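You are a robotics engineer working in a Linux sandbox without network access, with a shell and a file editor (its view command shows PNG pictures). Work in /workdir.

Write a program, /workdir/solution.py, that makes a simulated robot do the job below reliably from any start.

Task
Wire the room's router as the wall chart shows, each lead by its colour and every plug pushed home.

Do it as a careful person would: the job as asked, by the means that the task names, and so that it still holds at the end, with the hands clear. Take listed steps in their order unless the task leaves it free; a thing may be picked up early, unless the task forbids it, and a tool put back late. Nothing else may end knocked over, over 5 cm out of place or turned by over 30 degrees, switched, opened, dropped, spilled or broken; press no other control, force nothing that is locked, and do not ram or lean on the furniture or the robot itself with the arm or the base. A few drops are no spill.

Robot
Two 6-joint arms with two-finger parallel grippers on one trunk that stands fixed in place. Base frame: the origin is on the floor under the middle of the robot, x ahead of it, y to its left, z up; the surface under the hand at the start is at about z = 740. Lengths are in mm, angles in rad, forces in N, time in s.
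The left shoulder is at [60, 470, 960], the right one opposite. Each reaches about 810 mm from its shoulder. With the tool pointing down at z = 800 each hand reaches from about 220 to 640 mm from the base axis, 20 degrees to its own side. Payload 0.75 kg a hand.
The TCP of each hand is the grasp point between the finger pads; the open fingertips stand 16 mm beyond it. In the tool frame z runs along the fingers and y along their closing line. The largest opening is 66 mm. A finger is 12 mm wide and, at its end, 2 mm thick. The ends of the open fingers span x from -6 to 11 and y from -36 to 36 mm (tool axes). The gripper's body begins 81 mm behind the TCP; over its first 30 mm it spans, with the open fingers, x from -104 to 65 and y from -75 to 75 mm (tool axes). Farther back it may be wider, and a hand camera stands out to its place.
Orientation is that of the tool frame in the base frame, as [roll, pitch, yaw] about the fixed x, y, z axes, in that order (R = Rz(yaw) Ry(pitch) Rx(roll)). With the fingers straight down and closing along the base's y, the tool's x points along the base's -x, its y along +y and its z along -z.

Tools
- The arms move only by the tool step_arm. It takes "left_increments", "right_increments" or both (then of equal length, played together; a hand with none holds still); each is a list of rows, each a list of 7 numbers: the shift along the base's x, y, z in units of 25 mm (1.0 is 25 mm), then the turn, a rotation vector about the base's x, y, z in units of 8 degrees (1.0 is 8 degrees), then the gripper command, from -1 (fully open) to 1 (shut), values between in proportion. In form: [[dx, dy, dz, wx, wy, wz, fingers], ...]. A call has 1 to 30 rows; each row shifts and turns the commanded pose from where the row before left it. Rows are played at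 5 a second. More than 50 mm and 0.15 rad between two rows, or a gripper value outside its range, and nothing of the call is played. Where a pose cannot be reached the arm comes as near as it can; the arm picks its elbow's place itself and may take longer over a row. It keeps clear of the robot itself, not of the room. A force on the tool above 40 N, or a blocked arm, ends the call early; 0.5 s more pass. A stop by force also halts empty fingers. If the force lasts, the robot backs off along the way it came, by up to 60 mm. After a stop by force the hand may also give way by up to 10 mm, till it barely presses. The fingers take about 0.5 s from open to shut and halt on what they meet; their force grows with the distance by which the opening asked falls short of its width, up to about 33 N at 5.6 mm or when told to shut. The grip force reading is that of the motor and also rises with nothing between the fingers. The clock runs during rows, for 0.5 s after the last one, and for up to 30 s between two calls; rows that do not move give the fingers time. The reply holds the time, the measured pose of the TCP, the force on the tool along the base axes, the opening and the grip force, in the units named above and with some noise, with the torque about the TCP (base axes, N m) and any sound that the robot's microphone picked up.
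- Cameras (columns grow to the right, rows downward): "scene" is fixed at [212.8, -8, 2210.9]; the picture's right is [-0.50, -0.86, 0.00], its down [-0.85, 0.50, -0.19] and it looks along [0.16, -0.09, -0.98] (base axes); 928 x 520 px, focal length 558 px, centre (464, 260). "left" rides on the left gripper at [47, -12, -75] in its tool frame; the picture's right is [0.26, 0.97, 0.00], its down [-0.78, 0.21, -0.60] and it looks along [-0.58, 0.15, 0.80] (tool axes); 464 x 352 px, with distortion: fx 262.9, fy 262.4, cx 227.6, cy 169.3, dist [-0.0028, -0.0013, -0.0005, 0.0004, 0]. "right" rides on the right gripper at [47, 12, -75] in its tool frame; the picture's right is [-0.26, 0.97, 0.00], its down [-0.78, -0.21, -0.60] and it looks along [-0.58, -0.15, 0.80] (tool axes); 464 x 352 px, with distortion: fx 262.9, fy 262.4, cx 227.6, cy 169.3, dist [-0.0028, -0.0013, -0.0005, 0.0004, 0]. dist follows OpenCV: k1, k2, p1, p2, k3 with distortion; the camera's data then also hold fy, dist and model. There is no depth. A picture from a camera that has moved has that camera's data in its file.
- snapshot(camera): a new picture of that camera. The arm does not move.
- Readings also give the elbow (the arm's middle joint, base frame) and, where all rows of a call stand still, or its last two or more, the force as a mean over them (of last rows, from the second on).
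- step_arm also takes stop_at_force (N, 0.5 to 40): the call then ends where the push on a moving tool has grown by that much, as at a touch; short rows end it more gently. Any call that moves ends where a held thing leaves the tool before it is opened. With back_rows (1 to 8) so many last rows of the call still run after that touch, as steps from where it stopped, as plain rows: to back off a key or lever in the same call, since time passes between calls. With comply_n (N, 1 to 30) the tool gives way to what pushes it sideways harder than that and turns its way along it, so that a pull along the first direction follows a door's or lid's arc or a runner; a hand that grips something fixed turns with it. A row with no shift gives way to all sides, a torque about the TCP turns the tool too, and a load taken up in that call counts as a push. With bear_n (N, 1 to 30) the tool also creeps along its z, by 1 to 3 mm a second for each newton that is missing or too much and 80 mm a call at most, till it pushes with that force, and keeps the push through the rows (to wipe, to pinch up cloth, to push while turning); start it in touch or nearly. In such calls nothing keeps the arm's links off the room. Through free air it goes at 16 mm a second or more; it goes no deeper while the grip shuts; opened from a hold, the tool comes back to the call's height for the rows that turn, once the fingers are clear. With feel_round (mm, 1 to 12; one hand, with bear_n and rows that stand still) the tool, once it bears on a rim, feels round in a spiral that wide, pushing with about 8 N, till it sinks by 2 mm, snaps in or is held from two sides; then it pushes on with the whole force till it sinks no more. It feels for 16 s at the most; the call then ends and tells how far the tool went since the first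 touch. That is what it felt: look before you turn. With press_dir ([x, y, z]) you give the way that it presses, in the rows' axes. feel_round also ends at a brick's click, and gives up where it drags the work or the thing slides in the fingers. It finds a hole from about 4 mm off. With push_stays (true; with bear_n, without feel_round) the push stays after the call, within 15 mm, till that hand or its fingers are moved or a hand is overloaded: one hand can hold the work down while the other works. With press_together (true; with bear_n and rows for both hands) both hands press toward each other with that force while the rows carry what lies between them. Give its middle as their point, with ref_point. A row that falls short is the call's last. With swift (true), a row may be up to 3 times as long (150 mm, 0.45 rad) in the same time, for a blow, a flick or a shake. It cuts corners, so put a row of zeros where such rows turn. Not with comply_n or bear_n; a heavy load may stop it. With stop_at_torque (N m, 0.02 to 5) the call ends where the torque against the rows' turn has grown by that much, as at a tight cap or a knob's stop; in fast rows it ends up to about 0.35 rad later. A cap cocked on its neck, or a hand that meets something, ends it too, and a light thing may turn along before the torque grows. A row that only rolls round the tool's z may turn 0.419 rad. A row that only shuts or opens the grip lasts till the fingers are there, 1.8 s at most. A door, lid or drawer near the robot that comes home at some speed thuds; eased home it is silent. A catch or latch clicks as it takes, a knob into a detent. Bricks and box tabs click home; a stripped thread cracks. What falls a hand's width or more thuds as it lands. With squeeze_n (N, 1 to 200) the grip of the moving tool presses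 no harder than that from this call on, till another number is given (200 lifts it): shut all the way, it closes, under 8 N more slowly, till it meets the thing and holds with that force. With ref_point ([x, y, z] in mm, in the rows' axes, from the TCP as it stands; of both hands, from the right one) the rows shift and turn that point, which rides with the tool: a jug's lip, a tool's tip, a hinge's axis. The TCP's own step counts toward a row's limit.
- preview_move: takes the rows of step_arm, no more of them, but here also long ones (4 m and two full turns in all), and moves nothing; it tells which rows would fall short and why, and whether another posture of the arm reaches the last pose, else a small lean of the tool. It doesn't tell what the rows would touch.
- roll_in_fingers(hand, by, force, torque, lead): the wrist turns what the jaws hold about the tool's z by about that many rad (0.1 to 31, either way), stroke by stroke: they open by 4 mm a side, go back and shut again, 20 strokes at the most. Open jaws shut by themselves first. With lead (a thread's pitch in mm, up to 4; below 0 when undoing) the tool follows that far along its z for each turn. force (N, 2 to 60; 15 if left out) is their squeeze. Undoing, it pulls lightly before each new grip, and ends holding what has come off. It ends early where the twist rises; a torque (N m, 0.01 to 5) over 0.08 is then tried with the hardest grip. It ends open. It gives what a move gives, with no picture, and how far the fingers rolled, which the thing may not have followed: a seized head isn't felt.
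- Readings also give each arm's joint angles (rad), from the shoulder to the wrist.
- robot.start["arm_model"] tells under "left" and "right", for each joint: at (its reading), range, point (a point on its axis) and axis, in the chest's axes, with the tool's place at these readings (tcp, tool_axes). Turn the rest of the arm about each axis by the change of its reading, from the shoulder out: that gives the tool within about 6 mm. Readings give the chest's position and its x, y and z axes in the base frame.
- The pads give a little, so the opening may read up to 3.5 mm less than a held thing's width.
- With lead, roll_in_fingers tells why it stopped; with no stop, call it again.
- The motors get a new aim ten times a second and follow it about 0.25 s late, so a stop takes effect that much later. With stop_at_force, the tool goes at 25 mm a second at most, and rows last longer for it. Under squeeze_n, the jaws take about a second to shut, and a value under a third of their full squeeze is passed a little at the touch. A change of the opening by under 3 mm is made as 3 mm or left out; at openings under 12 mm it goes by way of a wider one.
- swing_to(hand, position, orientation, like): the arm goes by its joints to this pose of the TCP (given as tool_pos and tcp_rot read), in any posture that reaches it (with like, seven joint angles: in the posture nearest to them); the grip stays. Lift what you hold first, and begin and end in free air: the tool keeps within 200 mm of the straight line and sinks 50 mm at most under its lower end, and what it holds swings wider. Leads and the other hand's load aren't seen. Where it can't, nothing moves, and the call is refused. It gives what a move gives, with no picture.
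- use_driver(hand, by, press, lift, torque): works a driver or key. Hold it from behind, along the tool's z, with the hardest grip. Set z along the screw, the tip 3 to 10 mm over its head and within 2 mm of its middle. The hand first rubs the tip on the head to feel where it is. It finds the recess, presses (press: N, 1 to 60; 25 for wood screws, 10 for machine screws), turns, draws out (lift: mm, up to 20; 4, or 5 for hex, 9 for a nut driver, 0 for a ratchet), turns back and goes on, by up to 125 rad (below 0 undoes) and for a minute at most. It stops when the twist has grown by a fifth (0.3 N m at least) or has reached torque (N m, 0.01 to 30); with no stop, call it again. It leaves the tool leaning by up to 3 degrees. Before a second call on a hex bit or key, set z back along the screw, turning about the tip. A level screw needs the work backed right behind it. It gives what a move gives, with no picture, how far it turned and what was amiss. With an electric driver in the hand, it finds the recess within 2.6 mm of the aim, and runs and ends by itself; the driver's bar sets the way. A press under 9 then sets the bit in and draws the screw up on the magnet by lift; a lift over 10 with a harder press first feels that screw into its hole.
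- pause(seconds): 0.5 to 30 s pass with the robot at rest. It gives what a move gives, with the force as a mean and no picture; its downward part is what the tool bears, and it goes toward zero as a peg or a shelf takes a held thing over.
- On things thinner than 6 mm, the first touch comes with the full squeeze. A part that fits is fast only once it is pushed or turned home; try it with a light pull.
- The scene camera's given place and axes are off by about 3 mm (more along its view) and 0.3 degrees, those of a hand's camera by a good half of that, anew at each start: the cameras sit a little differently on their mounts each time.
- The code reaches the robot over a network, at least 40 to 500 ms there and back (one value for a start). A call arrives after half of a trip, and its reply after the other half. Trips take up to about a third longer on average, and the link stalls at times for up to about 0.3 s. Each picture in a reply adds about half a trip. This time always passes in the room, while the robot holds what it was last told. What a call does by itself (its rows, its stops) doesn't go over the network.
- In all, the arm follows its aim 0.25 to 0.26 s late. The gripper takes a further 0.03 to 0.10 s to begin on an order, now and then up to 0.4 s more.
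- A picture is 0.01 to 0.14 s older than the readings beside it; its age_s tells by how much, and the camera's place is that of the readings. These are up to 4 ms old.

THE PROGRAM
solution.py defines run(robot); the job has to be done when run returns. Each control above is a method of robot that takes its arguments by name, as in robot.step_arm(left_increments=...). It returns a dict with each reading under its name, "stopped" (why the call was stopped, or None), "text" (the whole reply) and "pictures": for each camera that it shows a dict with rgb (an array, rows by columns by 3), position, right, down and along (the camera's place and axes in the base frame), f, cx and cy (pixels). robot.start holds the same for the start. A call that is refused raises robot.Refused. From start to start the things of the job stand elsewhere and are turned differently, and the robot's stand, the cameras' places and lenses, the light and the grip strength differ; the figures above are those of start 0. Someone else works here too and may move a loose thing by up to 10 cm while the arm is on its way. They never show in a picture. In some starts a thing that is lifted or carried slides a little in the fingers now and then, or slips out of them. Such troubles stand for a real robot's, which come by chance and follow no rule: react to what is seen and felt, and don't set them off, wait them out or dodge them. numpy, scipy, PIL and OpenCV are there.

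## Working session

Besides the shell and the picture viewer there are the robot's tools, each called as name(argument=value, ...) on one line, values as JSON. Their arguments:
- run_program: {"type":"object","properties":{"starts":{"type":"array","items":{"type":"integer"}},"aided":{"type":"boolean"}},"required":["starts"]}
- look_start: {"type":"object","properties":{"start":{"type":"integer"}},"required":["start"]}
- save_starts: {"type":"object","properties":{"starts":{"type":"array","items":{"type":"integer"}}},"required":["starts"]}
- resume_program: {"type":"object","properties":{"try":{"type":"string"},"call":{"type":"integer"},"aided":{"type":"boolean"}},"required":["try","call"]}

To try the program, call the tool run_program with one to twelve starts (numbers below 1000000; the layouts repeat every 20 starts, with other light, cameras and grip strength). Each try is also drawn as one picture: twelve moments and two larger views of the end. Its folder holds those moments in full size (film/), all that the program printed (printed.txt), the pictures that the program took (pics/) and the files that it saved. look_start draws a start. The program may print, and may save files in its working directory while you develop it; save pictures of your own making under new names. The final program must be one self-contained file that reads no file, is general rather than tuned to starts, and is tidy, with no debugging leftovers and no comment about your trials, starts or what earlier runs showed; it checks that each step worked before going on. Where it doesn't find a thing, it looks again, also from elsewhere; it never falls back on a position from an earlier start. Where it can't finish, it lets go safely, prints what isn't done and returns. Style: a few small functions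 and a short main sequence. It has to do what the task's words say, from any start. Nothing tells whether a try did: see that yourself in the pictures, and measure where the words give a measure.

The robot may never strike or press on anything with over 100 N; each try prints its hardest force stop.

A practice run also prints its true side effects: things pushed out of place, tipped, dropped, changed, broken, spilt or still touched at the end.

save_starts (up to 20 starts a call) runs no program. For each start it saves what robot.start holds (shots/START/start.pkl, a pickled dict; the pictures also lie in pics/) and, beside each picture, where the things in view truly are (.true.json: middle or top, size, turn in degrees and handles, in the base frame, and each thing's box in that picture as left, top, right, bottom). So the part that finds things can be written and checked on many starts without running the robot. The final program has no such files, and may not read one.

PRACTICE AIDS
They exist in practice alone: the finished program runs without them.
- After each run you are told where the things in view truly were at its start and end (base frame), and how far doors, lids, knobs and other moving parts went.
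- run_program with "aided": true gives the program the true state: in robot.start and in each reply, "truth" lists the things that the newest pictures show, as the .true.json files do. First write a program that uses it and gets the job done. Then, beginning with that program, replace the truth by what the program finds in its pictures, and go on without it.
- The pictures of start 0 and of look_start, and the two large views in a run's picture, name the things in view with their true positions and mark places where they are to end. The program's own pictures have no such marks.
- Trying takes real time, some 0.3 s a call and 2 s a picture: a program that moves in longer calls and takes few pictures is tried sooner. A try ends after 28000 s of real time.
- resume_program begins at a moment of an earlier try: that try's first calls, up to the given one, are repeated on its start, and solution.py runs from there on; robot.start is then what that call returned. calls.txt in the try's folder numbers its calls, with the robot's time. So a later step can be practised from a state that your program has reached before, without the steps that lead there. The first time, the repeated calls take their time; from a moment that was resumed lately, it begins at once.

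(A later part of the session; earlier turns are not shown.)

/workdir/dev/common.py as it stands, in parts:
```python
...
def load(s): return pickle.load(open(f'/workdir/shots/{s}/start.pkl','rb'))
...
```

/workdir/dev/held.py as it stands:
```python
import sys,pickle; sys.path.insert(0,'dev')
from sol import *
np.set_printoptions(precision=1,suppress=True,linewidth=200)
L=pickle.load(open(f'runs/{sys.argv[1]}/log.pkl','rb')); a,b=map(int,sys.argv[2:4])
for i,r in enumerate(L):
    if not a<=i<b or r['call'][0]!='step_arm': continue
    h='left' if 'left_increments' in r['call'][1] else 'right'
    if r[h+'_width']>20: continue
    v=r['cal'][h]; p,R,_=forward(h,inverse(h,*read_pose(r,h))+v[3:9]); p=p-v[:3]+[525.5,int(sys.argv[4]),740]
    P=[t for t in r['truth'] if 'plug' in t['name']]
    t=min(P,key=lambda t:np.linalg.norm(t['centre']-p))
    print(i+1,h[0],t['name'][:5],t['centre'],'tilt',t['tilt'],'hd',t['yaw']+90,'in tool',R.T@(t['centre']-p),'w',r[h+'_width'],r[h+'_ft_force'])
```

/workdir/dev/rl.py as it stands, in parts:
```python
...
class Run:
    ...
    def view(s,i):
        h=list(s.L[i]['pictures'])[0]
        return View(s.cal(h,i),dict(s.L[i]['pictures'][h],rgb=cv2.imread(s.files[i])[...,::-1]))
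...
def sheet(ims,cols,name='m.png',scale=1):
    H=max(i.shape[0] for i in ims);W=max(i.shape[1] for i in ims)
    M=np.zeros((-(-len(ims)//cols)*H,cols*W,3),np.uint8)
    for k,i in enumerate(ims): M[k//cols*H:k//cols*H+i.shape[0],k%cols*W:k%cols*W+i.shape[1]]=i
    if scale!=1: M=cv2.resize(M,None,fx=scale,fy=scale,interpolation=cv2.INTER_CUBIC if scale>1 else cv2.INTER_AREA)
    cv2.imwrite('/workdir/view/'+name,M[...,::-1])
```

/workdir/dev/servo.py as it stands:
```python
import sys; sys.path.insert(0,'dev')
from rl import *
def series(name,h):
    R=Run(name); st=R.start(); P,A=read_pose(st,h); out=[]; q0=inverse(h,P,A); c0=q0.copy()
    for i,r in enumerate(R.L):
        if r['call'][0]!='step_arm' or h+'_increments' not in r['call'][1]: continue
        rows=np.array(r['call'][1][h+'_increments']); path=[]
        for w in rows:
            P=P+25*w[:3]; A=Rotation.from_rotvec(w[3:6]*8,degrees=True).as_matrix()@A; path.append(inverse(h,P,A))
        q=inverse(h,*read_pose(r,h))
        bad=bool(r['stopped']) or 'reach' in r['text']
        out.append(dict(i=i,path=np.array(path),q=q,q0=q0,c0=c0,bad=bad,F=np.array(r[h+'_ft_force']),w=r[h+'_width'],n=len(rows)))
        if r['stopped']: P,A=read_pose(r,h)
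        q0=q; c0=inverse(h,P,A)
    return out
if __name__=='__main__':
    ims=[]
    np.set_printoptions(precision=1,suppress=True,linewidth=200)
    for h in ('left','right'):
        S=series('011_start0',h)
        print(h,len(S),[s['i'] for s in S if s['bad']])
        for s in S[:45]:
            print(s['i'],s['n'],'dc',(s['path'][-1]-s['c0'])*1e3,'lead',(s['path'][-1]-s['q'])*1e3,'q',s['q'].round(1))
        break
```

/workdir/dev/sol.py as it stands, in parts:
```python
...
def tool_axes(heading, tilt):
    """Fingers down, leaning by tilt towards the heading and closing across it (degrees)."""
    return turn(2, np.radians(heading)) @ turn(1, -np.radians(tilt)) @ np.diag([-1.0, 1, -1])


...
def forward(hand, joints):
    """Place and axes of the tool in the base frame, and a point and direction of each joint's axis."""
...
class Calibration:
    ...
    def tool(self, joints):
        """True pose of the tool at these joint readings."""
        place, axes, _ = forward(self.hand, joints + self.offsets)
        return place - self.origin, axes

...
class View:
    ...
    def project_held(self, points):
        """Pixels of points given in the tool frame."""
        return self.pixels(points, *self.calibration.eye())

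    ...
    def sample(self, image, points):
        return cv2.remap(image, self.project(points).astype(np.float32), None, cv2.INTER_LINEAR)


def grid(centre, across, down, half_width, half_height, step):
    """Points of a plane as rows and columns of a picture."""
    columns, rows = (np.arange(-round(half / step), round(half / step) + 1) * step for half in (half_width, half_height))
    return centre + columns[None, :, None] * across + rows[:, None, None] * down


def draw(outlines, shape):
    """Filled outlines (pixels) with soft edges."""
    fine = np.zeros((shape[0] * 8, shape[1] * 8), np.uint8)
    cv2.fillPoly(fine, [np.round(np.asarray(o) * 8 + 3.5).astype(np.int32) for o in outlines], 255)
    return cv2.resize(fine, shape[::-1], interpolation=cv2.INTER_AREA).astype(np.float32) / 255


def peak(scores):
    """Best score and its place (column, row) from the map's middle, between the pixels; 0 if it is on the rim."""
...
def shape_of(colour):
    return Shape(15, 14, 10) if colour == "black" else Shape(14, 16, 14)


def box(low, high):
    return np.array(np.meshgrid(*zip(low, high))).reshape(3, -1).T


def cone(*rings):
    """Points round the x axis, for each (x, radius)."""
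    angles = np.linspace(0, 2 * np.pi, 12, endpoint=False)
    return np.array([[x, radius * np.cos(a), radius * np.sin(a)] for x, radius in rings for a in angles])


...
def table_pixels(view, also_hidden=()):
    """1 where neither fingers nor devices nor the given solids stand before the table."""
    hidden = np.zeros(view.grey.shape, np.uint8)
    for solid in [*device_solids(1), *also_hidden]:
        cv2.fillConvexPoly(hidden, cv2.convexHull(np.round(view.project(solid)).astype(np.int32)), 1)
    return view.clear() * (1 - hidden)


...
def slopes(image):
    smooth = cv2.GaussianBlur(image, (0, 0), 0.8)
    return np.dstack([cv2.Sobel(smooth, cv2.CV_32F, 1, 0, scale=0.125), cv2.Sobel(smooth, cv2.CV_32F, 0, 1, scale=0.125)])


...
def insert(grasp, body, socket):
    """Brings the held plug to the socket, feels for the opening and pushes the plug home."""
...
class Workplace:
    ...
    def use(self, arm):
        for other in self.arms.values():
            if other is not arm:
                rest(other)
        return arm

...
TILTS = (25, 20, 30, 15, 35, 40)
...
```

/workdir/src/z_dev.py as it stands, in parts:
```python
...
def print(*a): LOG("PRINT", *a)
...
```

```bash
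cd /workdir/dev; python - <<'E' | sed 's/  */ /g'
from servo import *
np.set_printoptions(precision=4,suppress=True,linewidth=200)
R=Run('011_start0')
for r in R.L[240:256]:
    if 'right_tool_pos' in r: print(r['right_tool_pos'],r['right_tcp_rot'],r['right_joint angles'],r['right_ft_force'])
print(R.L[240].keys(), R.L[238].keys())
E
```

```text
[368.7, -355.6, 980.0] [3.098, 0.145, 3.061] [0.368, -0.154, 0.0, 2.023, -0.024, 1.124, 0.454] [0.3, 0.2, -0.3]
[368.7, -355.6, 980.0] [3.098, 0.145, 3.061] [0.368, -0.155, 0.0, 2.023, -0.024, 1.124, 0.454] [-0.1, 0.2, 0.1]
[368.7, -355.6, 980.1] [3.098, 0.145, 3.061] [0.368, -0.155, 0.0, 2.023, -0.024, 1.124, 0.454] [0.7, -0.3, -0.2]
[368.7, -355.6, 980.1] [3.098, 0.145, 3.061] [0.368, -0.155, 0.0, 2.023, -0.024, 1.124, 0.454] [-0.1, 0.9, 0.0]
[368.7, -355.6, 980.1] [3.096, 0.145, 3.061] [0.368, -0.155, 0.0, 2.023, -0.024, 1.124, 0.454] [1.0, 0.5, -1.2]
[368.7, -355.6, 980.2] [3.096, 0.145, 3.061] [0.368, -0.155, 0.0, 2.023, -0.024, 1.124, 0.454] [0.9, 0.0, 0.1]
[368.7, -355.6, 980.2] [3.096, 0.145, 3.061] [0.368, -0.155, 0.0, 2.023, -0.024, 1.124, 0.454] [0.7, -0.1, 0.1]
[368.7, -355.6, 980.2] [3.096, 0.145, 3.061] [0.368, -0.155, 0.0, 2.023, -0.024, 1.124, 0.454] [-0.5, 0.1, -0.9]
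[368.7, -355.6, 980.2] [3.096, 0.145, 3.061] [0.368, -0.155, 0.0, 2.023, -0.024, 1.124, 0.454] [-0.5, 0.3, -0.1]
[368.7, -355.6, 980.2] [3.096, 0.145, 3.061] [0.368, -0.155, 0.0, 2.023, -0.024, 1.124, 0.454] [0.2, 0.5, 0.4]
[368.6, -355.6, 980.2] [3.096, 0.145, 3.061] [0.368, -0.155, 0.0, 2.023, -0.024, 1.124, 0.454] [0.1, 0.9, -0.3]
[368.7, -355.6, 980.3] [3.096, 0.145, 3.061] [0.368, -0.155, 0.0, 2.023, -0.024, 1.124, 0.454] [0.2, 0.3, 0.3]
[368.7, -355.6, 980.3] [3.096, 0.145, 3.061] [0.368, -0.155, 0.0, 2.023, -0.024, 1.124, 0.454] [0.0, 0.4, 0.4]
[368.7, -355.6, 980.3] [3.096, 0.145, 3.061] [0.368, -0.155, 0.0, 2.023, -0.024, 1.124, 0.454] [0.4, 0.3, -0.1]
dict_keys(['stopped', 'text', 'taken', 'truth', 'pictures', 'call', 'cal']) dict_keys(['stopped', 'text', 'taken', 'truth', 'pictures', 'call', 'cal'])
```

```bash
cd /workdir/dev; python - <<'E' | sed 's/  */ /g'
from servo import *
import matplotlib; matplotlib.use('Agg'); import matplotlib.pyplot as plt
fig,ax=plt.subplots(6,1,figsize=(14,11))
h='left'; S=series('011_start0',h)[60:260]
for j in range(6):
    l=np.array([s['path'][-1,j]-s['q'][j] for s in S])*1e3; d=np.array([s['path'][-1,j]-s['c0'][j] for s in S])*1e3
    ax[j].plot(l,'k-',lw=.4); ax[j].scatter(range(len(l)),l,c=np.clip(d,-30,30),cmap='coolwarm',s=18); ax[j].grid()
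plt.tight_layout(); plt.savefig('../view/m.png',dpi=85)
E
```

```text
Traceback (most recent call last):
  File "<stdin>", line 2, in <module>
ModuleNotFoundError: No module named 'matplotlib'
```

View /workdir/view/m.png

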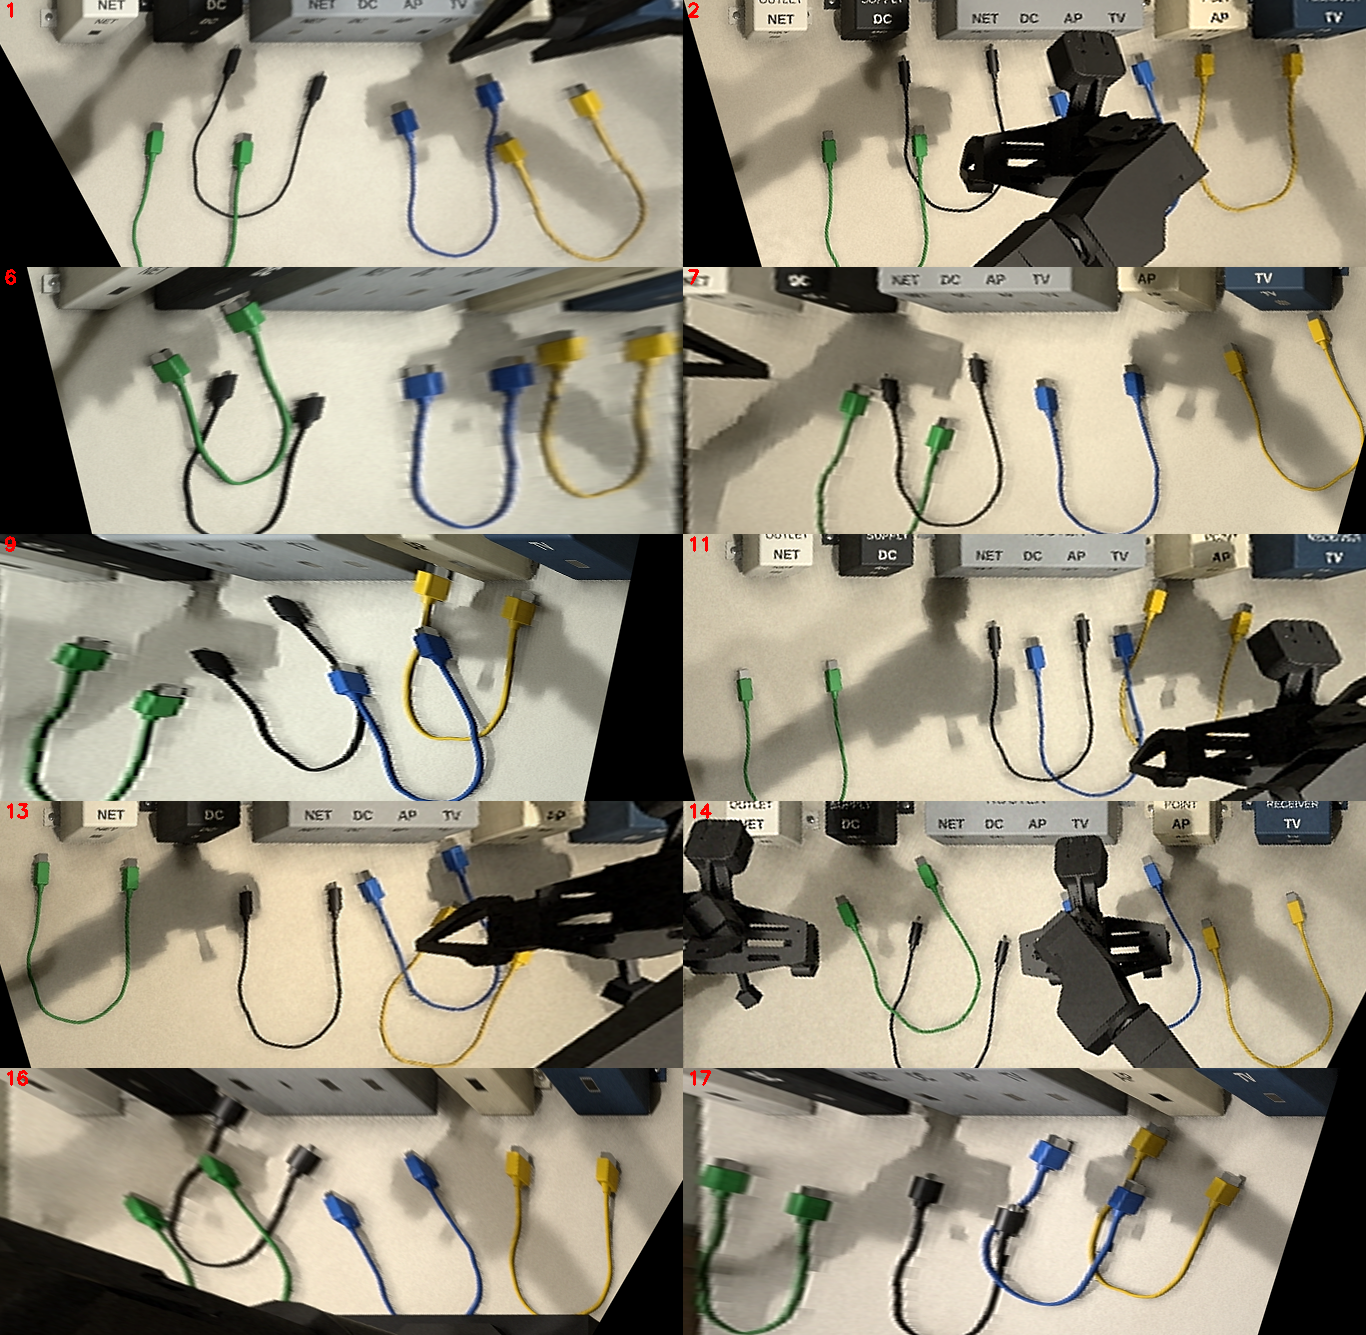

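```bash
cd /workdir/dev; python - <<'E' | sed 's/  */ /g'
from servo import *
for h in ('left','right'):
    S=series('011_start0',h)
    l=np.array([s['path'][-1,0]-s['q'][0] for s in S])*1e3; d=np.array([s['path'][-1,0]-s['c0'][0] for s in S])*1e3
    l=l-1.5*np.sign(d)
    print(h,[round(np.median(l[i:i+25]),1) for i in range(0,len(l),25)])
    l=l[:400]
    print('sd of lag differences',[round(1.48*np.median(abs(l[k:]-l[:-k])),1) for k in (1,2,3,5,8,13,21,34,55)])
    dl=np.diff(l); n=np.array([s['n'] for s in S])[1:400]; mv=np.array([np.linalg.norm(forward(h,s['path'][-1])[0]-forward(h,s['c0'])[0]) for s in S])[1:400]
    for a,b in ((0,.01),(.01,5),(5,15),(15,40),(40,100),(100,900)):
        m=(mv>=a)&(mv<b); print(a,b,m.sum(),dl[m].std().round(1))
S=series('011_start0','right')
np.set_printoptions(precision=1,suppress=True,linewidth=200)
for s in S:
    if 1088<=s['i']<1125:
        pc,Ac,_=forward('right',s['path'][-1]); p,A,_=forward('right',s['q'])
        print(s['i'],s['n'],'p',p,'dc',((s['path'][-1]-s['c0'])*1e3).round().astype(int),'dq',((s['q']-s['q0'])*1e3).round().astype(int),'dcx',pc-forward('right',s['c0'])[0],'dx',p-forward('right',s['q0'])[0],s['F'].round().astype(int))
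E
```

```text
left [np.float64(0.6), np.float64(0.7), np.float64(3.1), np.float64(4.2), np.float64(7.8), np.float64(5.7), np.float64(9.5), np.float64(4.6), np.float64(8.6), np.float64(10.5), np.float64(8.1), np.float64(5.5), np.float64(6.6), np.float64(9.1), np.float64(5.8), np.float64(8.5)]
sd of lag differences [np.float64(3.0), np.float64(3.8), np.float64(4.0), np.float64(5.2), np.float64(6.9), np.float64(4.5), np.float64(6.0), np.float64(4.9), np.float64(6.4)]
0 0.01 36 1.8
0.01 5 36 1.7
5 15 55 1.8
15 40 51 2.6
40 100 76 2.5
100 900 145 4.1
right [np.float64(-1.5), np.float64(-1.6), np.float64(-1.1), np.float64(-4.0), np.float64(-6.5), np.float64(-1.2), np.float64(-0.8), np.float64(-2.3), np.float64(-0.3), np.float64(-0.7), np.float64(-0.4), np.float64(0.1), np.float64(1.6), np.float64(3.5), np.float64(5.2), np.float64(2.9), np.float64(3.5), np.float64(1.7), np.float64(2.3), np.float64(3.3), np.float64(0.3), np.float64(-1.7), np.float64(-1.7), np.float64(-0.2), np.float64(1.7), np.float64(0.8), np.float64(1.0), np.float64(2.9), np.float64(1.4), np.float64(-0.0), np.float64(0.4), np.float64(-2.5), np.float64(-0.4), np.float64(-1.1), np.float64(0.7), np.float64(-1.2), np.float64(5.4), np.float64(8.8), np.float64(8.2), np.float64(-5.6), np.float64(11.4), np.float64(8.2), np.float64(5.7), np.float64(8.5), np.float64(6.1), np.float64(11.5)]
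sd of lag differences [np.float64(2.7), np.float64(3.1), np.float64(3.3), np.float64(4.4), np.float64(5.1), np.float64(5.0), np.float64(4.1), np.float64(4.7), np.float64(4.5)]
0 0.01 36 1.3
0.01 5 35 1.8
5 15 84 4.4
15 40 48 2.1
40 100 84 11.0
100 900 112 4.1
1088 6 p [ 482.9 -131.5 782.6] dc [-12 15 -30 9 12 -25] dq [ -9 12 -23 -12 5 -7] dcx [ 8.5 -1. 0.2] dx [ 8.2 -0.5 0.9] [-5 -4 0]
1089 4 p [ 486.5 -130.1 783. ] dc [ -6 9 -22 21 12 -26] dq [ -6 11 -28 32 19 -39] dcx [3.9 0.7 0.3] dx [3.6 1.4 0.4] [-5 -4 2]
1090 4 p [ 492.9 -129. 785. ] dc [ -5 7 -13 -5 -4 0] dq [ -6 8 -22 1 5 -5] dcx [5.2 0.9 0.8] dx [6.4 1.1 2. ] [-3 -3 2]
1091 1 p [ 493.4 -129.7 783.9] dc [-3 4 -8 3 2 -6] dq [-2 2 0 1 -2 -1] dcx [ 2. -0. -0.] dx [ 0.5 -0.7 -1.1] [-5 -3 2]
1092 1 p [ 493.8 -129.3 783.2] dc [-3 4 -8 3 2 -6] dq [ 0 3 -4 2 2 -3] dcx [ 2. -0. -0.] dx [ 0.4 0.4 -0.7] [-6 -5 2]
1093 1 p [ 493.8 -128.4 782.6] dc [-3 4 -8 3 2 -6] dq [ 1 4 -7 6 6 -8] dcx [ 2. -0.1 -0. ] dx [-0. 0.9 -0.6] [-8 -6 3]
1094 1 p [ 494. -127.2 781.5] dc [-3 4 -8 3 2 -6] dq [ 1 5 -8 6 4 -8] dcx [ 2. -0.1 -0. ] dx [ 0.2 1.2 -1.1] [-9 -5 3]
1095 3 p [ 493.8 -126.4 781.9] dc [ 12 -10 5 4 5 4] dq [ 2 1 -4 -1 6 4] dcx [-4.8 4.5 3.5] dx [-0.2 0.8 0.4] [-5 -3 1]
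1096 5 p [ 477.6 -130. 782.1] dc [ 26 -57 92 -48 -36 71] dq [ 19 -40 82 -47 -36 68] dcx [-19. -1.2 6.2] dx [-16.2 -3.6 0.2] [ 5 4 -4]
1097 7 p [ 482.1 -130.8 784.7] dc [-14 32 -31 16 11 -24] dq [ -8 -1 -7 5 -2 -13] dcx [ 6.8 -2.9 -8.8] dx [ 4.5 -0.8 2.6] [-3 -3 2]
1098 4 p [ 487.3 -129.8 783. ] dc [ -6 14 -24 16 10 -22] dq [ -6 18 -32 18 18 -22] dcx [ 4.3 0.6 -1.8] dx [ 5.2 1. -1.7] [-4 -5 1]
1099 4 p [ 491.7 -128.3 783.4] dc [ -5 7 -13 6 -4 -11] dq [ -4 8 -17 1 1 -5] dcx [4.2 1.4 0.3] dx [4.4 1.5 0.4] [-5 -4 1]
1100 1 p [ 493.4 -127.5 783.3] dc [-3 4 -8 3 2 -7] dq [-2 4 -7 5 -1 -7] dcx [ 2. -0. 0.] dx [ 1.7 0.8 -0.1] [-5 -5 1]
1101 1 p [ 493.5 -126.8 782.8] dc [-3 4 -8 3 2 -7] dq [ 0 2 -3 5 -1 -4] dcx [ 2. -0. 0.] dx [ 0.1 0.7 -0.5] [-8 -5 0]
1102 1 p [ 493.9 -125.8 781.7] dc [-3 4 -8 3 2 -7] dq [ 1 6 -10 5 7 -6] dcx [ 2. -0.1 0. ] dx [ 0.4 1. -1.1] [-9 -6 3]
1103 1 p [ 493.7 -125. 781. ] dc [-3 4 -8 3 2 -7] dq [ 1 3 -4 4 2 -9] dcx [ 2. -0.1 0. ] dx [-0.2 0.8 -0.7] [-7 -5 1]
1104 3 p [ 493.7 -124.7 781.1] dc [14 -7 3 3 3 1] dq [ 0 1 -3 4 4 -6] dcx [-5.2 5.9 2.7] dx [-0. 0.3 0.1] [-4 -4 1]
1105 5 p [ 477.7 -128.6 781. ] dc [ 23 -59 94 -44 -32 66] dq [ 18 -37 77 -38 -28 54] dcx [-18.7 -3.4 6.7] dx [-16. -3.9 -0.1] [ 5 4 -3]
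1106 7 p [ 481.5 -130.9 782.3] dc [-14 26 -23 9 10 -7] dq [-8 0 -3 -3 -1 6] dcx [ 6.3 -4.4 -7.8] dx [ 3.8 -2.3 1.3] [-3 -3 0]
1107 4 p [ 486.5 -129.1 786.8] dc [ -6 9 -20 14 7 -23] dq [ -6 1 -19 14 7 -21] dcx [4.7 0.7 0.6] dx [5. 1.8 4.5] [-5 -5 0]
1108 4 p [ 489. -129.4 782.8] dc [ -6 14 -14 6 4 -14] dq [ -6 15 -16 15 4 -22] dcx [ 3.2 -1.1 -3.9] dx [ 2.5 -0.3 -4. ] [-5 -6 2]
1109 1 p [ 491.6 -129.8 782.7] dc [-3 4 -8 3 2 -6] dq [-4 4 -9 5 2 -9] dcx [ 2. -0.1 0. ] dx [ 2.6 -0.4 -0.1] [-4 -5 1]
1110 1 p [ 493.7 -129.4 782.9] dc [-3 4 -8 3 2 -6] dq [ -2 4 -10 5 4 -7] dcx [ 2. -0.1 0. ] dx [2.1 0.4 0.2] [-5 -5 1]
1111 1 p [ 493.8 -129.1 782. ] dc [-3 4 -8 3 2 -6] dq [-1 4 -5 7 3 -6] dcx [ 2. -0.1 0. ] dx [ 0.1 0.3 -0.9] [-7 -4 2]
1112 1 p [ 493.9 -128.6 781.4] dc [-3 4 -8 3 2 -6] dq [ 0 3 -6 5 5 -5] dcx [ 2. -0.1 0. ] dx [ 0.1 0.5 -0.6] [-8 -5 2]
1113 3 p [ 493.8 -128.5 781.5] dc [ 8 -12 9 11 1 -4] dq [0 0 0 0 0 0] dcx [-4.4 3.1 3.5] dx [-0.1 0.1 0.1] [ 0 0 -1]
1114 5 p [ 476.7 -131.1 780.7] dc [ 30 -53 87 -58 -31 82] dq [ 24 -33 71 -44 -19 63] dcx [-18.9 0.2 6.3] dx [-17.1 -2.6 -0.8] [ 5 5 -3]
1115 7 p [ 481.7 -129.4 783.8] dc [-13 27 -28 7 -3 -8] dq [ -6 -1 -6 -3 -14 0] dcx [ 7.8 -0.6 -6.4] dx [5. 1.7 3.1] [-3 -2 1]
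1116 4 p [ 486.4 -128.6 786.1] dc [ -7 10 -21 11 16 -18] dq [ -4 6 -21 5 13 -8] dcx [ 4.5 -1.1 -0.1] dx [4.7 0.8 2.3] [-4 -5 1]
1117 4 p [ 489.5 -130.7 783.1] dc [ -8 10 -13 11 7 -22] dq [-10 11 -15 22 7 -29] dcx [ 3.4 -1.9 -2.4] dx [ 3.1 -2.1 -3. ] [-5 -4 1]
1118 1 p [ 491.9 -131. 783.3] dc [-3 4 -8 3 2 -7] dq [ -4 4 -8 5 3 -11] dcx [ 2. -0. 0.] dx [ 2.4 -0.3 0.2] [-5 -5 3]
1119 1 p [ 493.9 -130.7 783.4] dc [-3 4 -8 3 2 -7] dq [-2 4 -9 4 3 -7] dcx [ 2. -0.1 0. ] dx [2. 0.3 0.1] [-5 -4 2]
1120 1 p [ 493.9 -130. 782.8] dc [-3 4 -8 3 2 -7] dq [ 0 3 -5 6 3 -5] dcx [ 2. -0.1 0. ] dx [ 0. 0.7 -0.6] [-7 -5 2]
1121 1 p [ 494.2 -129.3 781.5] dc [-3 4 -8 3 2 -7] dq [ 0 5 -6 6 2 -7] dcx [ 2. -0.1 0. ] dx [ 0.3 0.7 -1.3] [-8 -6 3]
1122 2 p [ 494.1 -129.1 781.4] dc [ 7 -11 10 10 -2 -5] dq [0 0 0 0 0 1] dcx [-4.2 2.7 2.9] dx [-0.1 0.2 -0.1] [0 0 0]
1123 5 p [ 476.5 -132. 780.8] dc [ 32 -52 85 -60 -29 86] dq [ 25 -36 79 -56 -25 76] dcx [-19.2 0.9 6.2] dx [-17.6 -2.9 -0.6] [ 6 6 -4]
1124 7 p [ 482. -129.3 785.9] dc [-12 30 -37 18 15 -19] dq [ -3 1 -20 3 7 -1] dcx [ 7.4 -1.3 -6.6] dx [5.5 2.7 5.1] [-3 -4 2]
```

```bash
cd /workdir; python - <<'E'
import sys; sys.path.insert(0,'dev')
from rl import *
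R=Run('011_start0'); ims=[]
for i in [164,1549,1087,1307]:
    v=R.view(i); im=(255*np.clip(v.rgb/np.percentile(v.rgb,97),0,1)**.6).astype(np.uint8)[::-1,::-1][100:300,160:310]
    im=cv2.resize(im,None,fx=3.5,fy=3.5,interpolation=cv2.INTER_CUBIC); cv2.putText(im,str(i),(4,16),0,.5,(255,0,0),1); ims.append(im)
sheet(ims,4,scale=.8)
E
```

```text
(no output)
```

View /workdir/view/m.png

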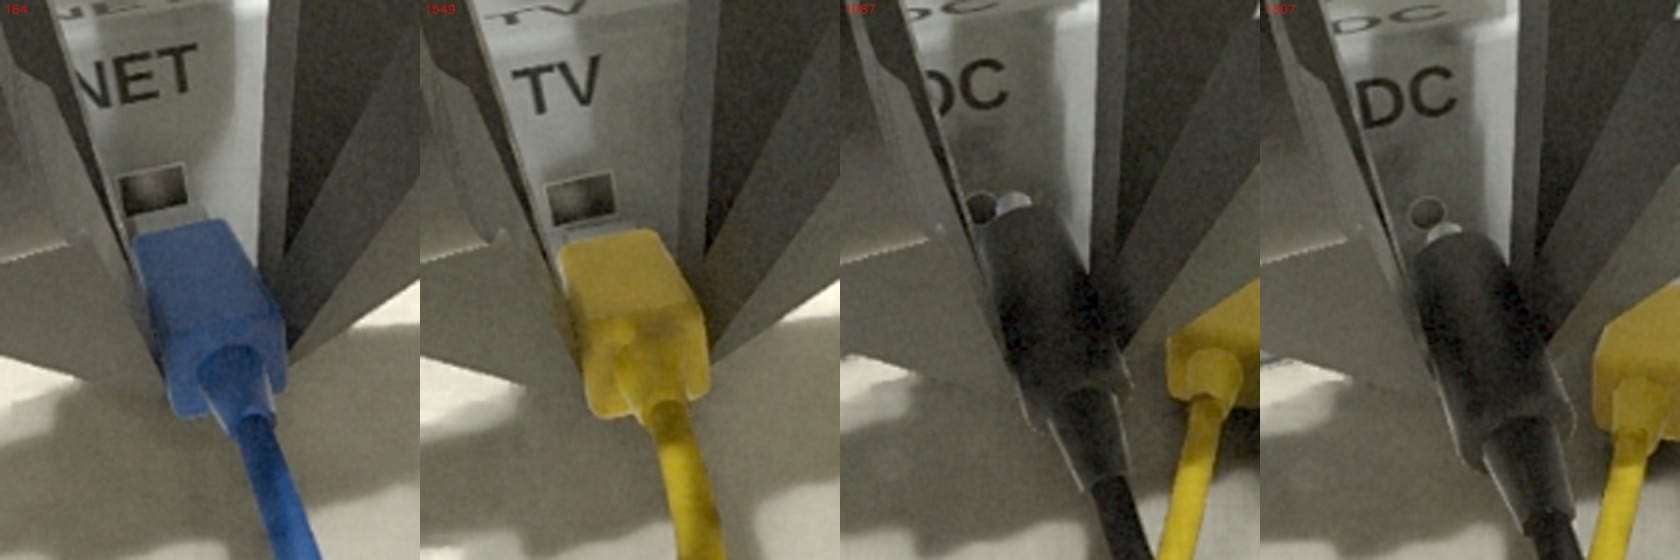

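```bash
cd /workdir
cat > dev/h1.py <<'E'
from rl import *
import sol
def solids(colour,P):
    half,width,nose=shape_of(colour)
    if colour=='black': body=cone((-half,6.3),(-half+1,7),(half-P['fc'],7),(half,P['fr']))
    else: body=np.vstack([box((-half,-7,-6),(half,7,6)),box((-half+1,-8,-6),(half-1,8,6)),box((-half+1,-7,-7),(half-1,7,7))])
    return ([body,cone((-half,P['s0']),(-half-P['sl'],P['s1']))],[cone((half+1,2.5),(half+nose,2.5)),cone((-half-P['sl']-3,3),(-half-30,4))])
P=dict(fc=2,fr=5.5,s0=4.5,s1=2.8,sl=12)
def tints(view,white):
    r,g,b=(cv2.GaussianBlur(view.rgb,(0,0),.6)/white).transpose(2,0,1)
    return dict(blue=(b-r)*4,green=(g-(r+b)/2)*6,yellow=((r+g)/2-b)*4,black=-np.log((r+g+b)/3+.03)/1.0)
def held_edges(view,colour,body,tilt,corner,shape):
    drawn=[np.max([draw([cv2.convexHull((view.project_held(body+s@tool_axes(0,tilt))-corner).astype(np.float32))],shape) for s in S],axis=0) for S in solids(colour,P)]
    e=slopes(drawn[0])*(1-drawn[1]*(1-drawn[0]))[...,None]
    return e/np.linalg.norm(e,axis=2).sum()
def fit_held(view,colour,body,tilt,white,verbose=False):
    e=slopes(tints(view,white)[colour].astype(np.float32)); e/=np.hypot(np.linalg.norm(e,axis=2,keepdims=True),.06)
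    eye,ax=view.calibration.eye()
    for offs,reach in ((np.arange(-30,31,4),24),(np.arange(-4,4.1,1),5)):
        c=np.round(view.project_held(body)).astype(int)-64
        win=e[c[1]-reach:c[1]+129+reach,c[0]-reach:c[0]+129+reach]
        res=[(*peak(cv2.matchTemplate(win,held_edges(view,colour,body,t,c,(129,129)),cv2.TM_CCORR)),t) for t in tilt+offs]
        if verbose: print([(t,round(s,2)) for s,_,t in res])
        score,shift,tilt=max(res,key=lambda r:r[0])
        body=body+ax@np.r_[shift/view.focal,0]*((body-eye)@ax[:,2])
    return body,tilt,score
def show(v,colour,body,tilt):
    im=(255*np.clip(v.rgb/np.percentile(v.rgb,97),0,1)**.6).astype(np.uint8); k=4
    im=cv2.resize(im,None,fx=k,fy=k,interpolation=cv2.INTER_CUBIC)
    for s in solids(colour,P)[0]:
        cv2.polylines(im,[cv2.convexHull((((v.project_held(body+s@tool_axes(0,tilt))+.5)*k-.5)*16).astype(np.int32))],True,(255,0,0),1,cv2.LINE_AA,4)
    c=(v.project_held(body)*k).astype(int)
    return np.ascontiguousarray(im[max(c[1]-260,0):c[1]+240,c[0]-170:c[0]+170][::-1,::-1])
if __name__=='__main__':
    R=Run('011_start0'); ims=[]
    for i,colour,body,w in [(164,'blue',[-4.7,0,13.9],152),(1549,'yellow',[-2.4,0,14.1],1540),(1087,'black',[2.3,0,11.7],1075),(1307,'black',[2.6,0,13],1298)]:
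        v=R.view(i); w=min(R.files,key=lambda k:abs(k-w)); vw=R.view(w)
        spots=grid(np.array([-140,0,0]),Y,X,430,130,8); white=np.median(vw.sample(vw.rgb,spots)[vw.sample(table_pixels(vw),spots)>.99],axis=0)
        b,t,s=fit_held(v,colour,np.array(body),25,white,True)
        p,A=v.calibration.tool(v.joints); pos=p+A@b; d=A@tool_axes(0,t).T@X
        T=min([t for t in R.L[i]['truth'] if t['name']==colour+' plug'],key=lambda t:np.linalg.norm(t['centre']-pos-[525.5,-165,740]))
        print(i,colour,b,t,round(s,2),'est',pos,np.degrees(np.arcsin(d[2])).round(1),'true',np.array(T['centre'])-[525.5,-165,740],T['tilt'],T['yaw']+90,T['foot_top_z'])
        ims.append(show(v,colour,b,t))
    sheet(ims,4)
E
cd dev; time python h1.py | sed 's/np.int64//g; s/np.float64//g'
```

```text
[((-5), 0.55), ((-1), 0.56), ((3), 0.58), ((7), 0.6), ((11), 0.67), ((15), 0.73), ((19), 0.76), ((23), 0.77), ((27), 0.73), ((31), 0.63), ((35), 0.59), ((39), 0.57), ((43), 0.53), ((47), 0.51), ((51), 0.52), ((55), 0.46)]
[((19.0), 0.77), ((20.0), 0.77), ((21.0), 0.78), ((22.0), 0.78), ((23.0), 0.77), ((24.0), 0.77), ((25.0), 0.76), ((26.0), 0.75), ((27.0), 0.73)]
164 blue [-4.3 -0.7 14.1] 22.0 0.78 est [-44.9  83.8  28.7] 3.4 true [-45.5  84.   30. ] 90 0.0 [763.0, 777.0]
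[((-5), 0.63), ((-1), 0.64), ((3), 0.66), ((7), 0.67), ((11), 0.68), ((15), 0.7), ((19), 0.75), ((23), 0.78), ((27), 0.78), ((31), 0.76), ((35), 0.69), ((39), 0.63), ((43), 0.59), ((47), 0.6), ((51), 0.59), ((55), 0.54)]
[((23.0), 0.77), ((24.0), 0.78), ((25.0), 0.77), ((26.0), 0.77), ((27.0), 0.77), ((28.0), 0.76), ((29.0), 0.76), ((30.0), 0.75), ((31.0), 0.74)]
1549 yellow [-2.9 -0.6 13.7] 24.0 0.78 est [-43.6 -83.5  29.6] 1.3 true [-44.5 -83.   31. ] 83 -2.0 [760.0, 781.0]
[((-5), 0.0), ((-1), 0.0), ((3), 0.0), ((7), 0.0), ((11), 0.0), ((15), 0.0), ((19), 0.0), ((23), 0.6), ((27), 0.61), ((31), 0.61), ((35), 0.58), ((39), 0.53), ((43), 0.49), ((47), 0.49), ((51), 0.48), ((55), 0.57)]
[((23.0), 0.63), ((24.0), 0.63), ((25.0), 0.63), ((26.0), 0.62), ((27.0), 0.61), ((28.0), 0.6), ((29.0), 0.6), ((30.0), 0.59), ((31.0), 0.58)]
1087 black [-3.9  0.8  7.4] 25.0 0.63 est [-38.2  25.4  33.5] -0.2 true [-42.5  24.   31. ] 107 -9.0 [754.0, 787.0]
[((-5), 0.54), ((-1), 0.58), ((3), 0.62), ((7), 0.68), ((11), 0.72), ((15), 0.72), ((19), 0.71), ((23), 0.69), ((27), 0.67), ((31), 0.65), ((35), 0.64), ((39), 0.63), ((43), 0.65), ((47), 0.58), ((51), 0.53), ((55), 0.53)]
[((11.0), 0.74), ((12.0), 0.74), ((13.0), 0.73), ((14.0), 0.73), ((15.0), 0.72), ((16.0), 0.71), ((17.0), 0.7), ((18.0), 0.7), ((19.0), 0.69)]
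1307 black [ 0.7 -1.2 11.4] 11.0 0.74 est [-41.6  27.5  30.2] 14.0 true [-51.5  29.   34. ] 100 -1.0 [762.0, 786.0]
real	0m1.860s
user	0m1.753s
sys	0m0.132s
```

View /workdir/view/m.png

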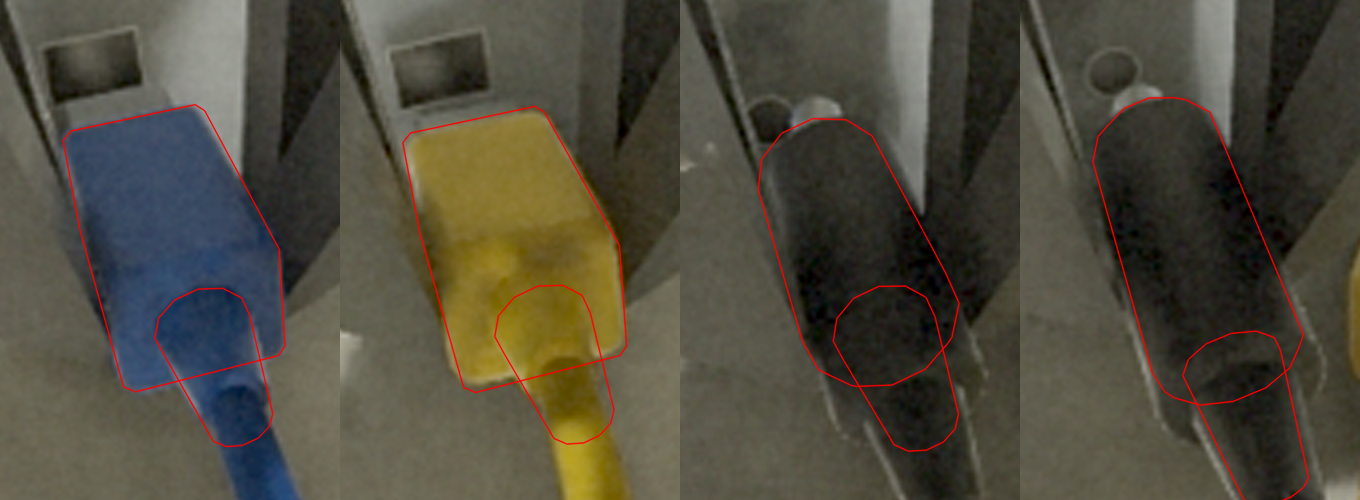

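```bash
cd /workdir; python dev/held.py 011_start0 1538 1610 -165 | cut -c1-110 | awk 'NR<14 || NR%6==0 || NR>58'; python dev/held.py 011_start0 1076 1090 -165| cut -c1-110;  python dev/held.py 011_start0 1299 1327 -165| cut -c1-130; python - <<'E'
import pickle
L=pickle.load(open('runs/011_start0/log.pkl','rb'))
for a,b,c in ((1540,1546,'yellow'),(1076,1084,'black'),(1299,1305,'black')):
  for i in range(a,b):
    r=L[i]; print(i+1,r.get('right_tool_pos'),r.get('right_width'),r.get('right_ft_force'),[(t['centre'],t['tilt'],t['yaw']+90) for t in r['truth'] if t['name']==c+' plug' and (t['centre'][1]>-270 if c=='yellow' else t['centre'][1]<-100)])
E
```

```text
1546 r yello [479.0, -251.0, 749.0] tilt 83 hd -23.0 in tool [-2.6 -0.4 12. ] w 15.0 [-0.5, -0.5, 1.8]
1547 r yello [478.0, -252.0, 767.0] tilt 82 hd -23.0 in tool [-2.7 -0.4 12.3] w 15.0 [4.0, 3.6, -4.2]
1548 r yello [467.0, -248.0, 770.0] tilt 82 hd -2.0 in tool [-2.7 -0.6 12.5] w 15.0 [3.8, 3.9, -3.9]
1549 r yello [481.0, -248.0, 771.0] tilt 83 hd -2.0 in tool [-3.   0.  12.3] w 15.0 [-3.8, -2.0, 0.9]
1551 r yello [487.0, -251.0, 769.0] tilt 82 hd -3.0 in tool [-2.4 -0.2 12.7] w 15.0 [-2.7, -2.5, 0.5]
1552 r yello [491.0, -248.0, 769.0] tilt 82 hd -2.0 in tool [-2.3 -0.  12.9] w 15.0 [-3.7, -2.8, 1.2]
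1553 r yello [496.0, -249.0, 769.0] tilt 82 hd -2.0 in tool [-3.1  0.1 12.9] w 15.0 [-3.8, -2.4, 1.8]
1554 r yello [497.0, -249.0, 769.0] tilt 82 hd -2.0 in tool [-2.  -0.2 12.6] w 15.0 [-4.0, -2.0, 1.2]
1555 r yello [499.0, -249.0, 768.0] tilt 82 hd -2.0 in tool [-2.8  0.2 12.5] w 15.0 [-4.3, -2.4, 0.9]
1556 r yello [499.0, -249.0, 768.0] tilt 82 hd -2.0 in tool [-2.8  0.3 12.6] w 15.0 [-6.6, -3.4, 1.5]
1557 r yello [499.0, -249.0, 768.0] tilt 82 hd -2.0 in tool [-2.6  0.2 12.4] w 15.0 [-12.3, -5.8, 8.0]
1558 r yello [499.0, -249.0, 768.0] tilt 83 hd -2.0 in tool [-2.4  0.4 11.9] w 15.0 [-15.8, -6.8, 8.9]
1559 r yello [499.0, -249.0, 768.0] tilt 83 hd -2.0 in tool [-3.2  0.2 12. ] w 14.7 [-1.0, -1.0, -1.5]
1564 r yello [497.0, -247.0, 771.0] tilt 84 hd -1.0 in tool [-2.7 -0.3 11.8] w 14.7 [-3.5, -2.9, 2.0]
1570 r yello [488.0, -247.0, 770.0] tilt 84 hd -1.0 in tool [-2.8 -0.4 12.4] w 14.7 [-3.0, -2.4, 2.7]
1576 r yello [498.0, -246.0, 767.0] tilt 83 hd -1.0 in tool [-1.9  0.3 12.2] w 14.7 [-9.5, -2.8, 3.3]
1582 r yello [494.0, -247.0, 769.0] tilt 84 hd -1.0 in tool [-3.   0.4 12. ] w 14.7 [-3.7, -2.7, 1.0]
1588 r yello [499.0, -248.0, 768.0] tilt 84 hd -1.0 in tool [-2.1 -0.4 12. ] w 14.7 [-2.7, -0.4, 2.9]
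1594 r yello [498.0, -247.0, 770.0] tilt 84 hd -1.0 in tool [-2.4  0.3 12.2] w 14.7 [-4.5, -2.4, 1.0]
1600 r yello [505.0, -248.0, 770.0] tilt 85 hd -1.0 in tool [-2.5  0.6 12.1] w 14.7 [-16.4, -6.7, 7.3]
1605 r yello [507.0, -248.0, 769.0] tilt 87 hd -2.0 in tool [-1.6  1.4 11.3] w 14.7 [-26.7, -4.6, 4.3]
1606 r yello [511.0, -249.0, 769.0] tilt 88 hd -1.0 in tool [-2.1  1.  11. ] w 14.7 [-22.4, -2.9, 0.7]
1607 r yello [512.0, -249.0, 768.0] tilt 90 hd -1.0 in tool [-2.   0.9 11.1] w 15.0 [-32.1, -7.1, 6.0]
1608 r yello [512.0, -249.0, 768.0] tilt 90 hd 0.0 in tool [-2.   1.1 10.9] w 14.7 [-32.2, -5.1, 6.7]
1609 r yello [512.0, -249.0, 768.0] tilt 91 hd 0.0 in tool [-2.2 -0.1 10.7] w 14.7 [-3.9, 0.3, 6.1]
1083 r black [443.0, -139.0, 751.0] tilt 108 hd -14.0 in tool [ 1.4 -0.1  7.7] w 12.8 [2.5, 2.6, 6.1]
1084 r black [440.0, -144.0, 765.0] tilt 107 hd -14.0 in tool [ 1.3 -0.8  7.7] w 12.5 [2.6, 2.5, -4.1]
1085 r black [445.0, -139.0, 773.0] tilt 108 hd -15.0 in tool [ 1.3 -0.2  8.2] w 12.5 [1.9, 1.5, -3.7]
1086 r black [471.0, -139.0, 774.0] tilt 107 hd -9.0 in tool [ 0.7 -0.3  7.9] w 12.5 [-3.4, -3.2, 0.7]
1087 r black [483.0, -141.0, 771.0] tilt 107 hd -9.0 in tool [ 0.8 -0.4  7.9] w 12.5 [-3.9, -3.8, 1.9]
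1089 r black [491.0, -142.0, 771.0] tilt 108 hd -9.0 in tool [ 1.5 -0.8  8.6] w 12.5 [-4.6, -3.8, 0.3]
1090 r black [494.0, -140.0, 772.0] tilt 107 hd -9.0 in tool [ 1.3 -0.4  7.9] w 12.5 [-5.3, -4.3, 1.5]
1304 r black [446.0, -143.0, 753.0] tilt 100 hd 1.0 in tool [ 8.  -0.1  3.8] w 12.5 [-3.3, -3.3, 2.1]
1305 r black [445.0, -143.0, 770.0] tilt 100 hd 1.0 in tool [8.1 0.4 4.2] w 12.5 [2.7, 3.3, -5.0]
1306 r black [463.0, -137.0, 776.0] tilt 101 hd -1.0 in tool [7.9 0.2 3.9] w 12.5 [-4.1, -4.2, 0.9]
1307 r black [474.0, -136.0, 774.0] tilt 100 hd -1.0 in tool [7.9 0.  4. ] w 12.5 [-4.1, -4.7, 1.3]
1309 r black [481.0, -137.0, 773.0] tilt 100 hd -1.0 in tool [ 7.8 -0.2  3.7] w 12.5 [-5.6, -4.7, 1.0]
1310 r black [486.0, -137.0, 774.0] tilt 100 hd -1.0 in tool [7.7 0.4 4. ] w 12.5 [-3.8, -4.9, 1.0]
1311 r black [490.0, -136.0, 774.0] tilt 100 hd -1.0 in tool [8.2 0.  4.1] w 12.5 [-3.7, -3.2, 0.9]
1312 r black [493.0, -136.0, 775.0] tilt 100 hd -1.0 in tool [7.9 0.4 3.9] w 12.5 [-4.0, -4.4, 1.1]
1313 r black [495.0, -136.0, 775.0] tilt 100 hd -1.0 in tool [ 7.6 -0.3  3.9] w 12.5 [-4.2, -3.7, 1.5]
1314 r black [497.0, -135.0, 775.0] tilt 100 hd -1.0 in tool [7.9 0.3 3.5] w 12.5 [-4.4, -4.1, 0.9]
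1315 r black [501.0, -138.0, 776.0] tilt 101 hd -1.0 in tool [7.9 0.4 3.7] w 12.5 [-3.7, -1.0, 0.7]
1316 r black [501.0, -137.0, 775.0] tilt 101 hd -1.0 in tool [7.8 0.6 3.9] w 12.5 [-9.8, -6.0, 2.7]
1317 r black [501.0, -137.0, 775.0] tilt 101 hd -1.0 in tool [7.8 0.6 3.7] w 12.5 [-12.7, -5.7, 3.0]
1318 r black [501.0, -137.0, 775.0] tilt 101 hd -1.0 in tool [7.9 0.6 3.6] w 12.5 [-17.5, -6.0, 3.2]
1319 r black [501.0, -137.0, 775.0] tilt 101 hd -1.0 in tool [8.  0.8 3.6] w 12.5 [-18.3, -5.7, 3.5]
1320 r black [501.0, -137.0, 774.0] tilt 101 hd -1.0 in tool [8.5 0.9 4.4] w 12.5 [-21.8, -4.3, 4.2]
1321 r black [501.0, -137.0, 774.0] tilt 102 hd -1.0 in tool [8.7 1.  4.2] w 12.5 [-24.6, -7.5, 3.4]
1322 r black [501.0, -137.0, 773.0] tilt 105 hd -1.0 in tool [9.2 1.  3.8] w 12.8 [-24.7, -6.5, 2.6]
1323 r black [501.0, -137.0, 773.0] tilt 105 hd -1.0 in tool [9.3 1.2 3.7] w 12.5 [-26.7, -5.2, 0.9]
1324 r black [502.0, -137.0, 772.0] tilt 106 hd -1.0 in tool [9.  1.4 4.7] w 12.5 [-27.3, -3.7, 0.4]
1325 r black [502.0, -137.0, 771.0] tilt 111 hd -2.0 in tool [10.7  1.8  3.8] w 12.8 [-30.0, -5.1, -2.3]
1326 r black [502.0, -137.0, 769.0] tilt 114 hd -3.0 in tool [12.2 -0.5  4.4] w 12.5 [1.7, 2.4, -1.2]
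1541 [466.3, -240.6, 782.2] 29.7 [-3.9, -2.2, 1.7] [([479.0, -251.0, 749.0], 83, -24.0)]
1542 [466.4, -239.4, 783.2] 29.7 [0.8, 0.6, -4.6] [([479.0, -251.0, 749.0], 83, -24.0)]
1543 [466.6, -237.3, 785.6] 29.7 [-0.4, 0.2, -3.3] [([479.0, -251.0, 749.0], 83, -24.0)]
1544 [466.1, -237.8, 771.0] 29.7 [0.6, 0.8, 1.9] [([479.0, -251.0, 749.0], 83, -24.0)]
1545 [465.7, -238.4, 760.4] 29.7 [-4.0, -1.9, 2.0] [([479.0, -251.0, 749.0], 83, -24.0)]
1546 [466.3, -237.7, 760.5] 15.0 [-0.5, -0.5, 1.8] [([479.0, -251.0, 749.0], 83, -23.0)]
1077 [434.3, -132.0, 784.3] 29.7 [-2.5, -2.6, 2.7] [([444.0, -138.0, 747.0], 90, -2.0)]
1078 [434.1, -129.5, 786.4] 29.7 [-0.3, 0.5, -2.1] [([444.0, -138.0, 747.0], 90, -2.0)]
1079 [433.8, -128.0, 771.0] 29.9 [0.1, -0.3, 4.2] [([444.0, -138.0, 747.0], 90, -2.0)]
1080 [432.3, -129.0, 769.5] 29.9 [2.8, 1.1, 2.4] [([444.0, -141.0, 747.0], 90, -6.0)]
1081 [432.9, -128.2, 763.0] 29.7 [-3.6, -3.8, 5.7] [([444.0, -144.0, 751.0], 106, -18.0)]
1082 [434.3, -129.1, 760.9] 29.9 [2.7, 2.0, 5.7] [([444.0, -144.0, 751.0], 107, -18.0)]
1083 [433.6, -128.4, 760.7] 12.8 [2.5, 2.6, 6.1] [([443.0, -139.0, 751.0], 108, -14.0)]
1084 [431.3, -132.7, 774.8] 12.5 [2.6, 2.5, -4.1] [([440.0, -144.0, 765.0], 107, -14.0)]
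1300 [445.2, -132.4, 785.2] 29.7 [-3.8, -3.4, 1.8] [([445.0, -142.0, 753.0], 100, 1.0)]
1301 [445.5, -129.4, 772.2] 29.7 [-1.9, -2.2, 2.4] [([445.0, -142.0, 753.0], 100, 1.0)]
1302 [444.2, -131.7, 769.7] 29.7 [1.8, -0.4, 2.5] [([445.0, -142.0, 753.0], 100, 1.0)]
1303 [444.1, -132.2, 763.2] 29.7 [-3.0, -3.3, 1.7] [([445.0, -143.0, 753.0], 100, 1.0)]
1304 [444.6, -132.3, 762.7] 12.5 [-3.3, -3.3, 2.1] [([446.0, -143.0, 753.0], 100, 1.0)]
1305 [444.2, -132.9, 780.2] 12.5 [2.7, 3.3, -5.0] [([445.0, -143.0, 770.0], 100, 1.0)]
```

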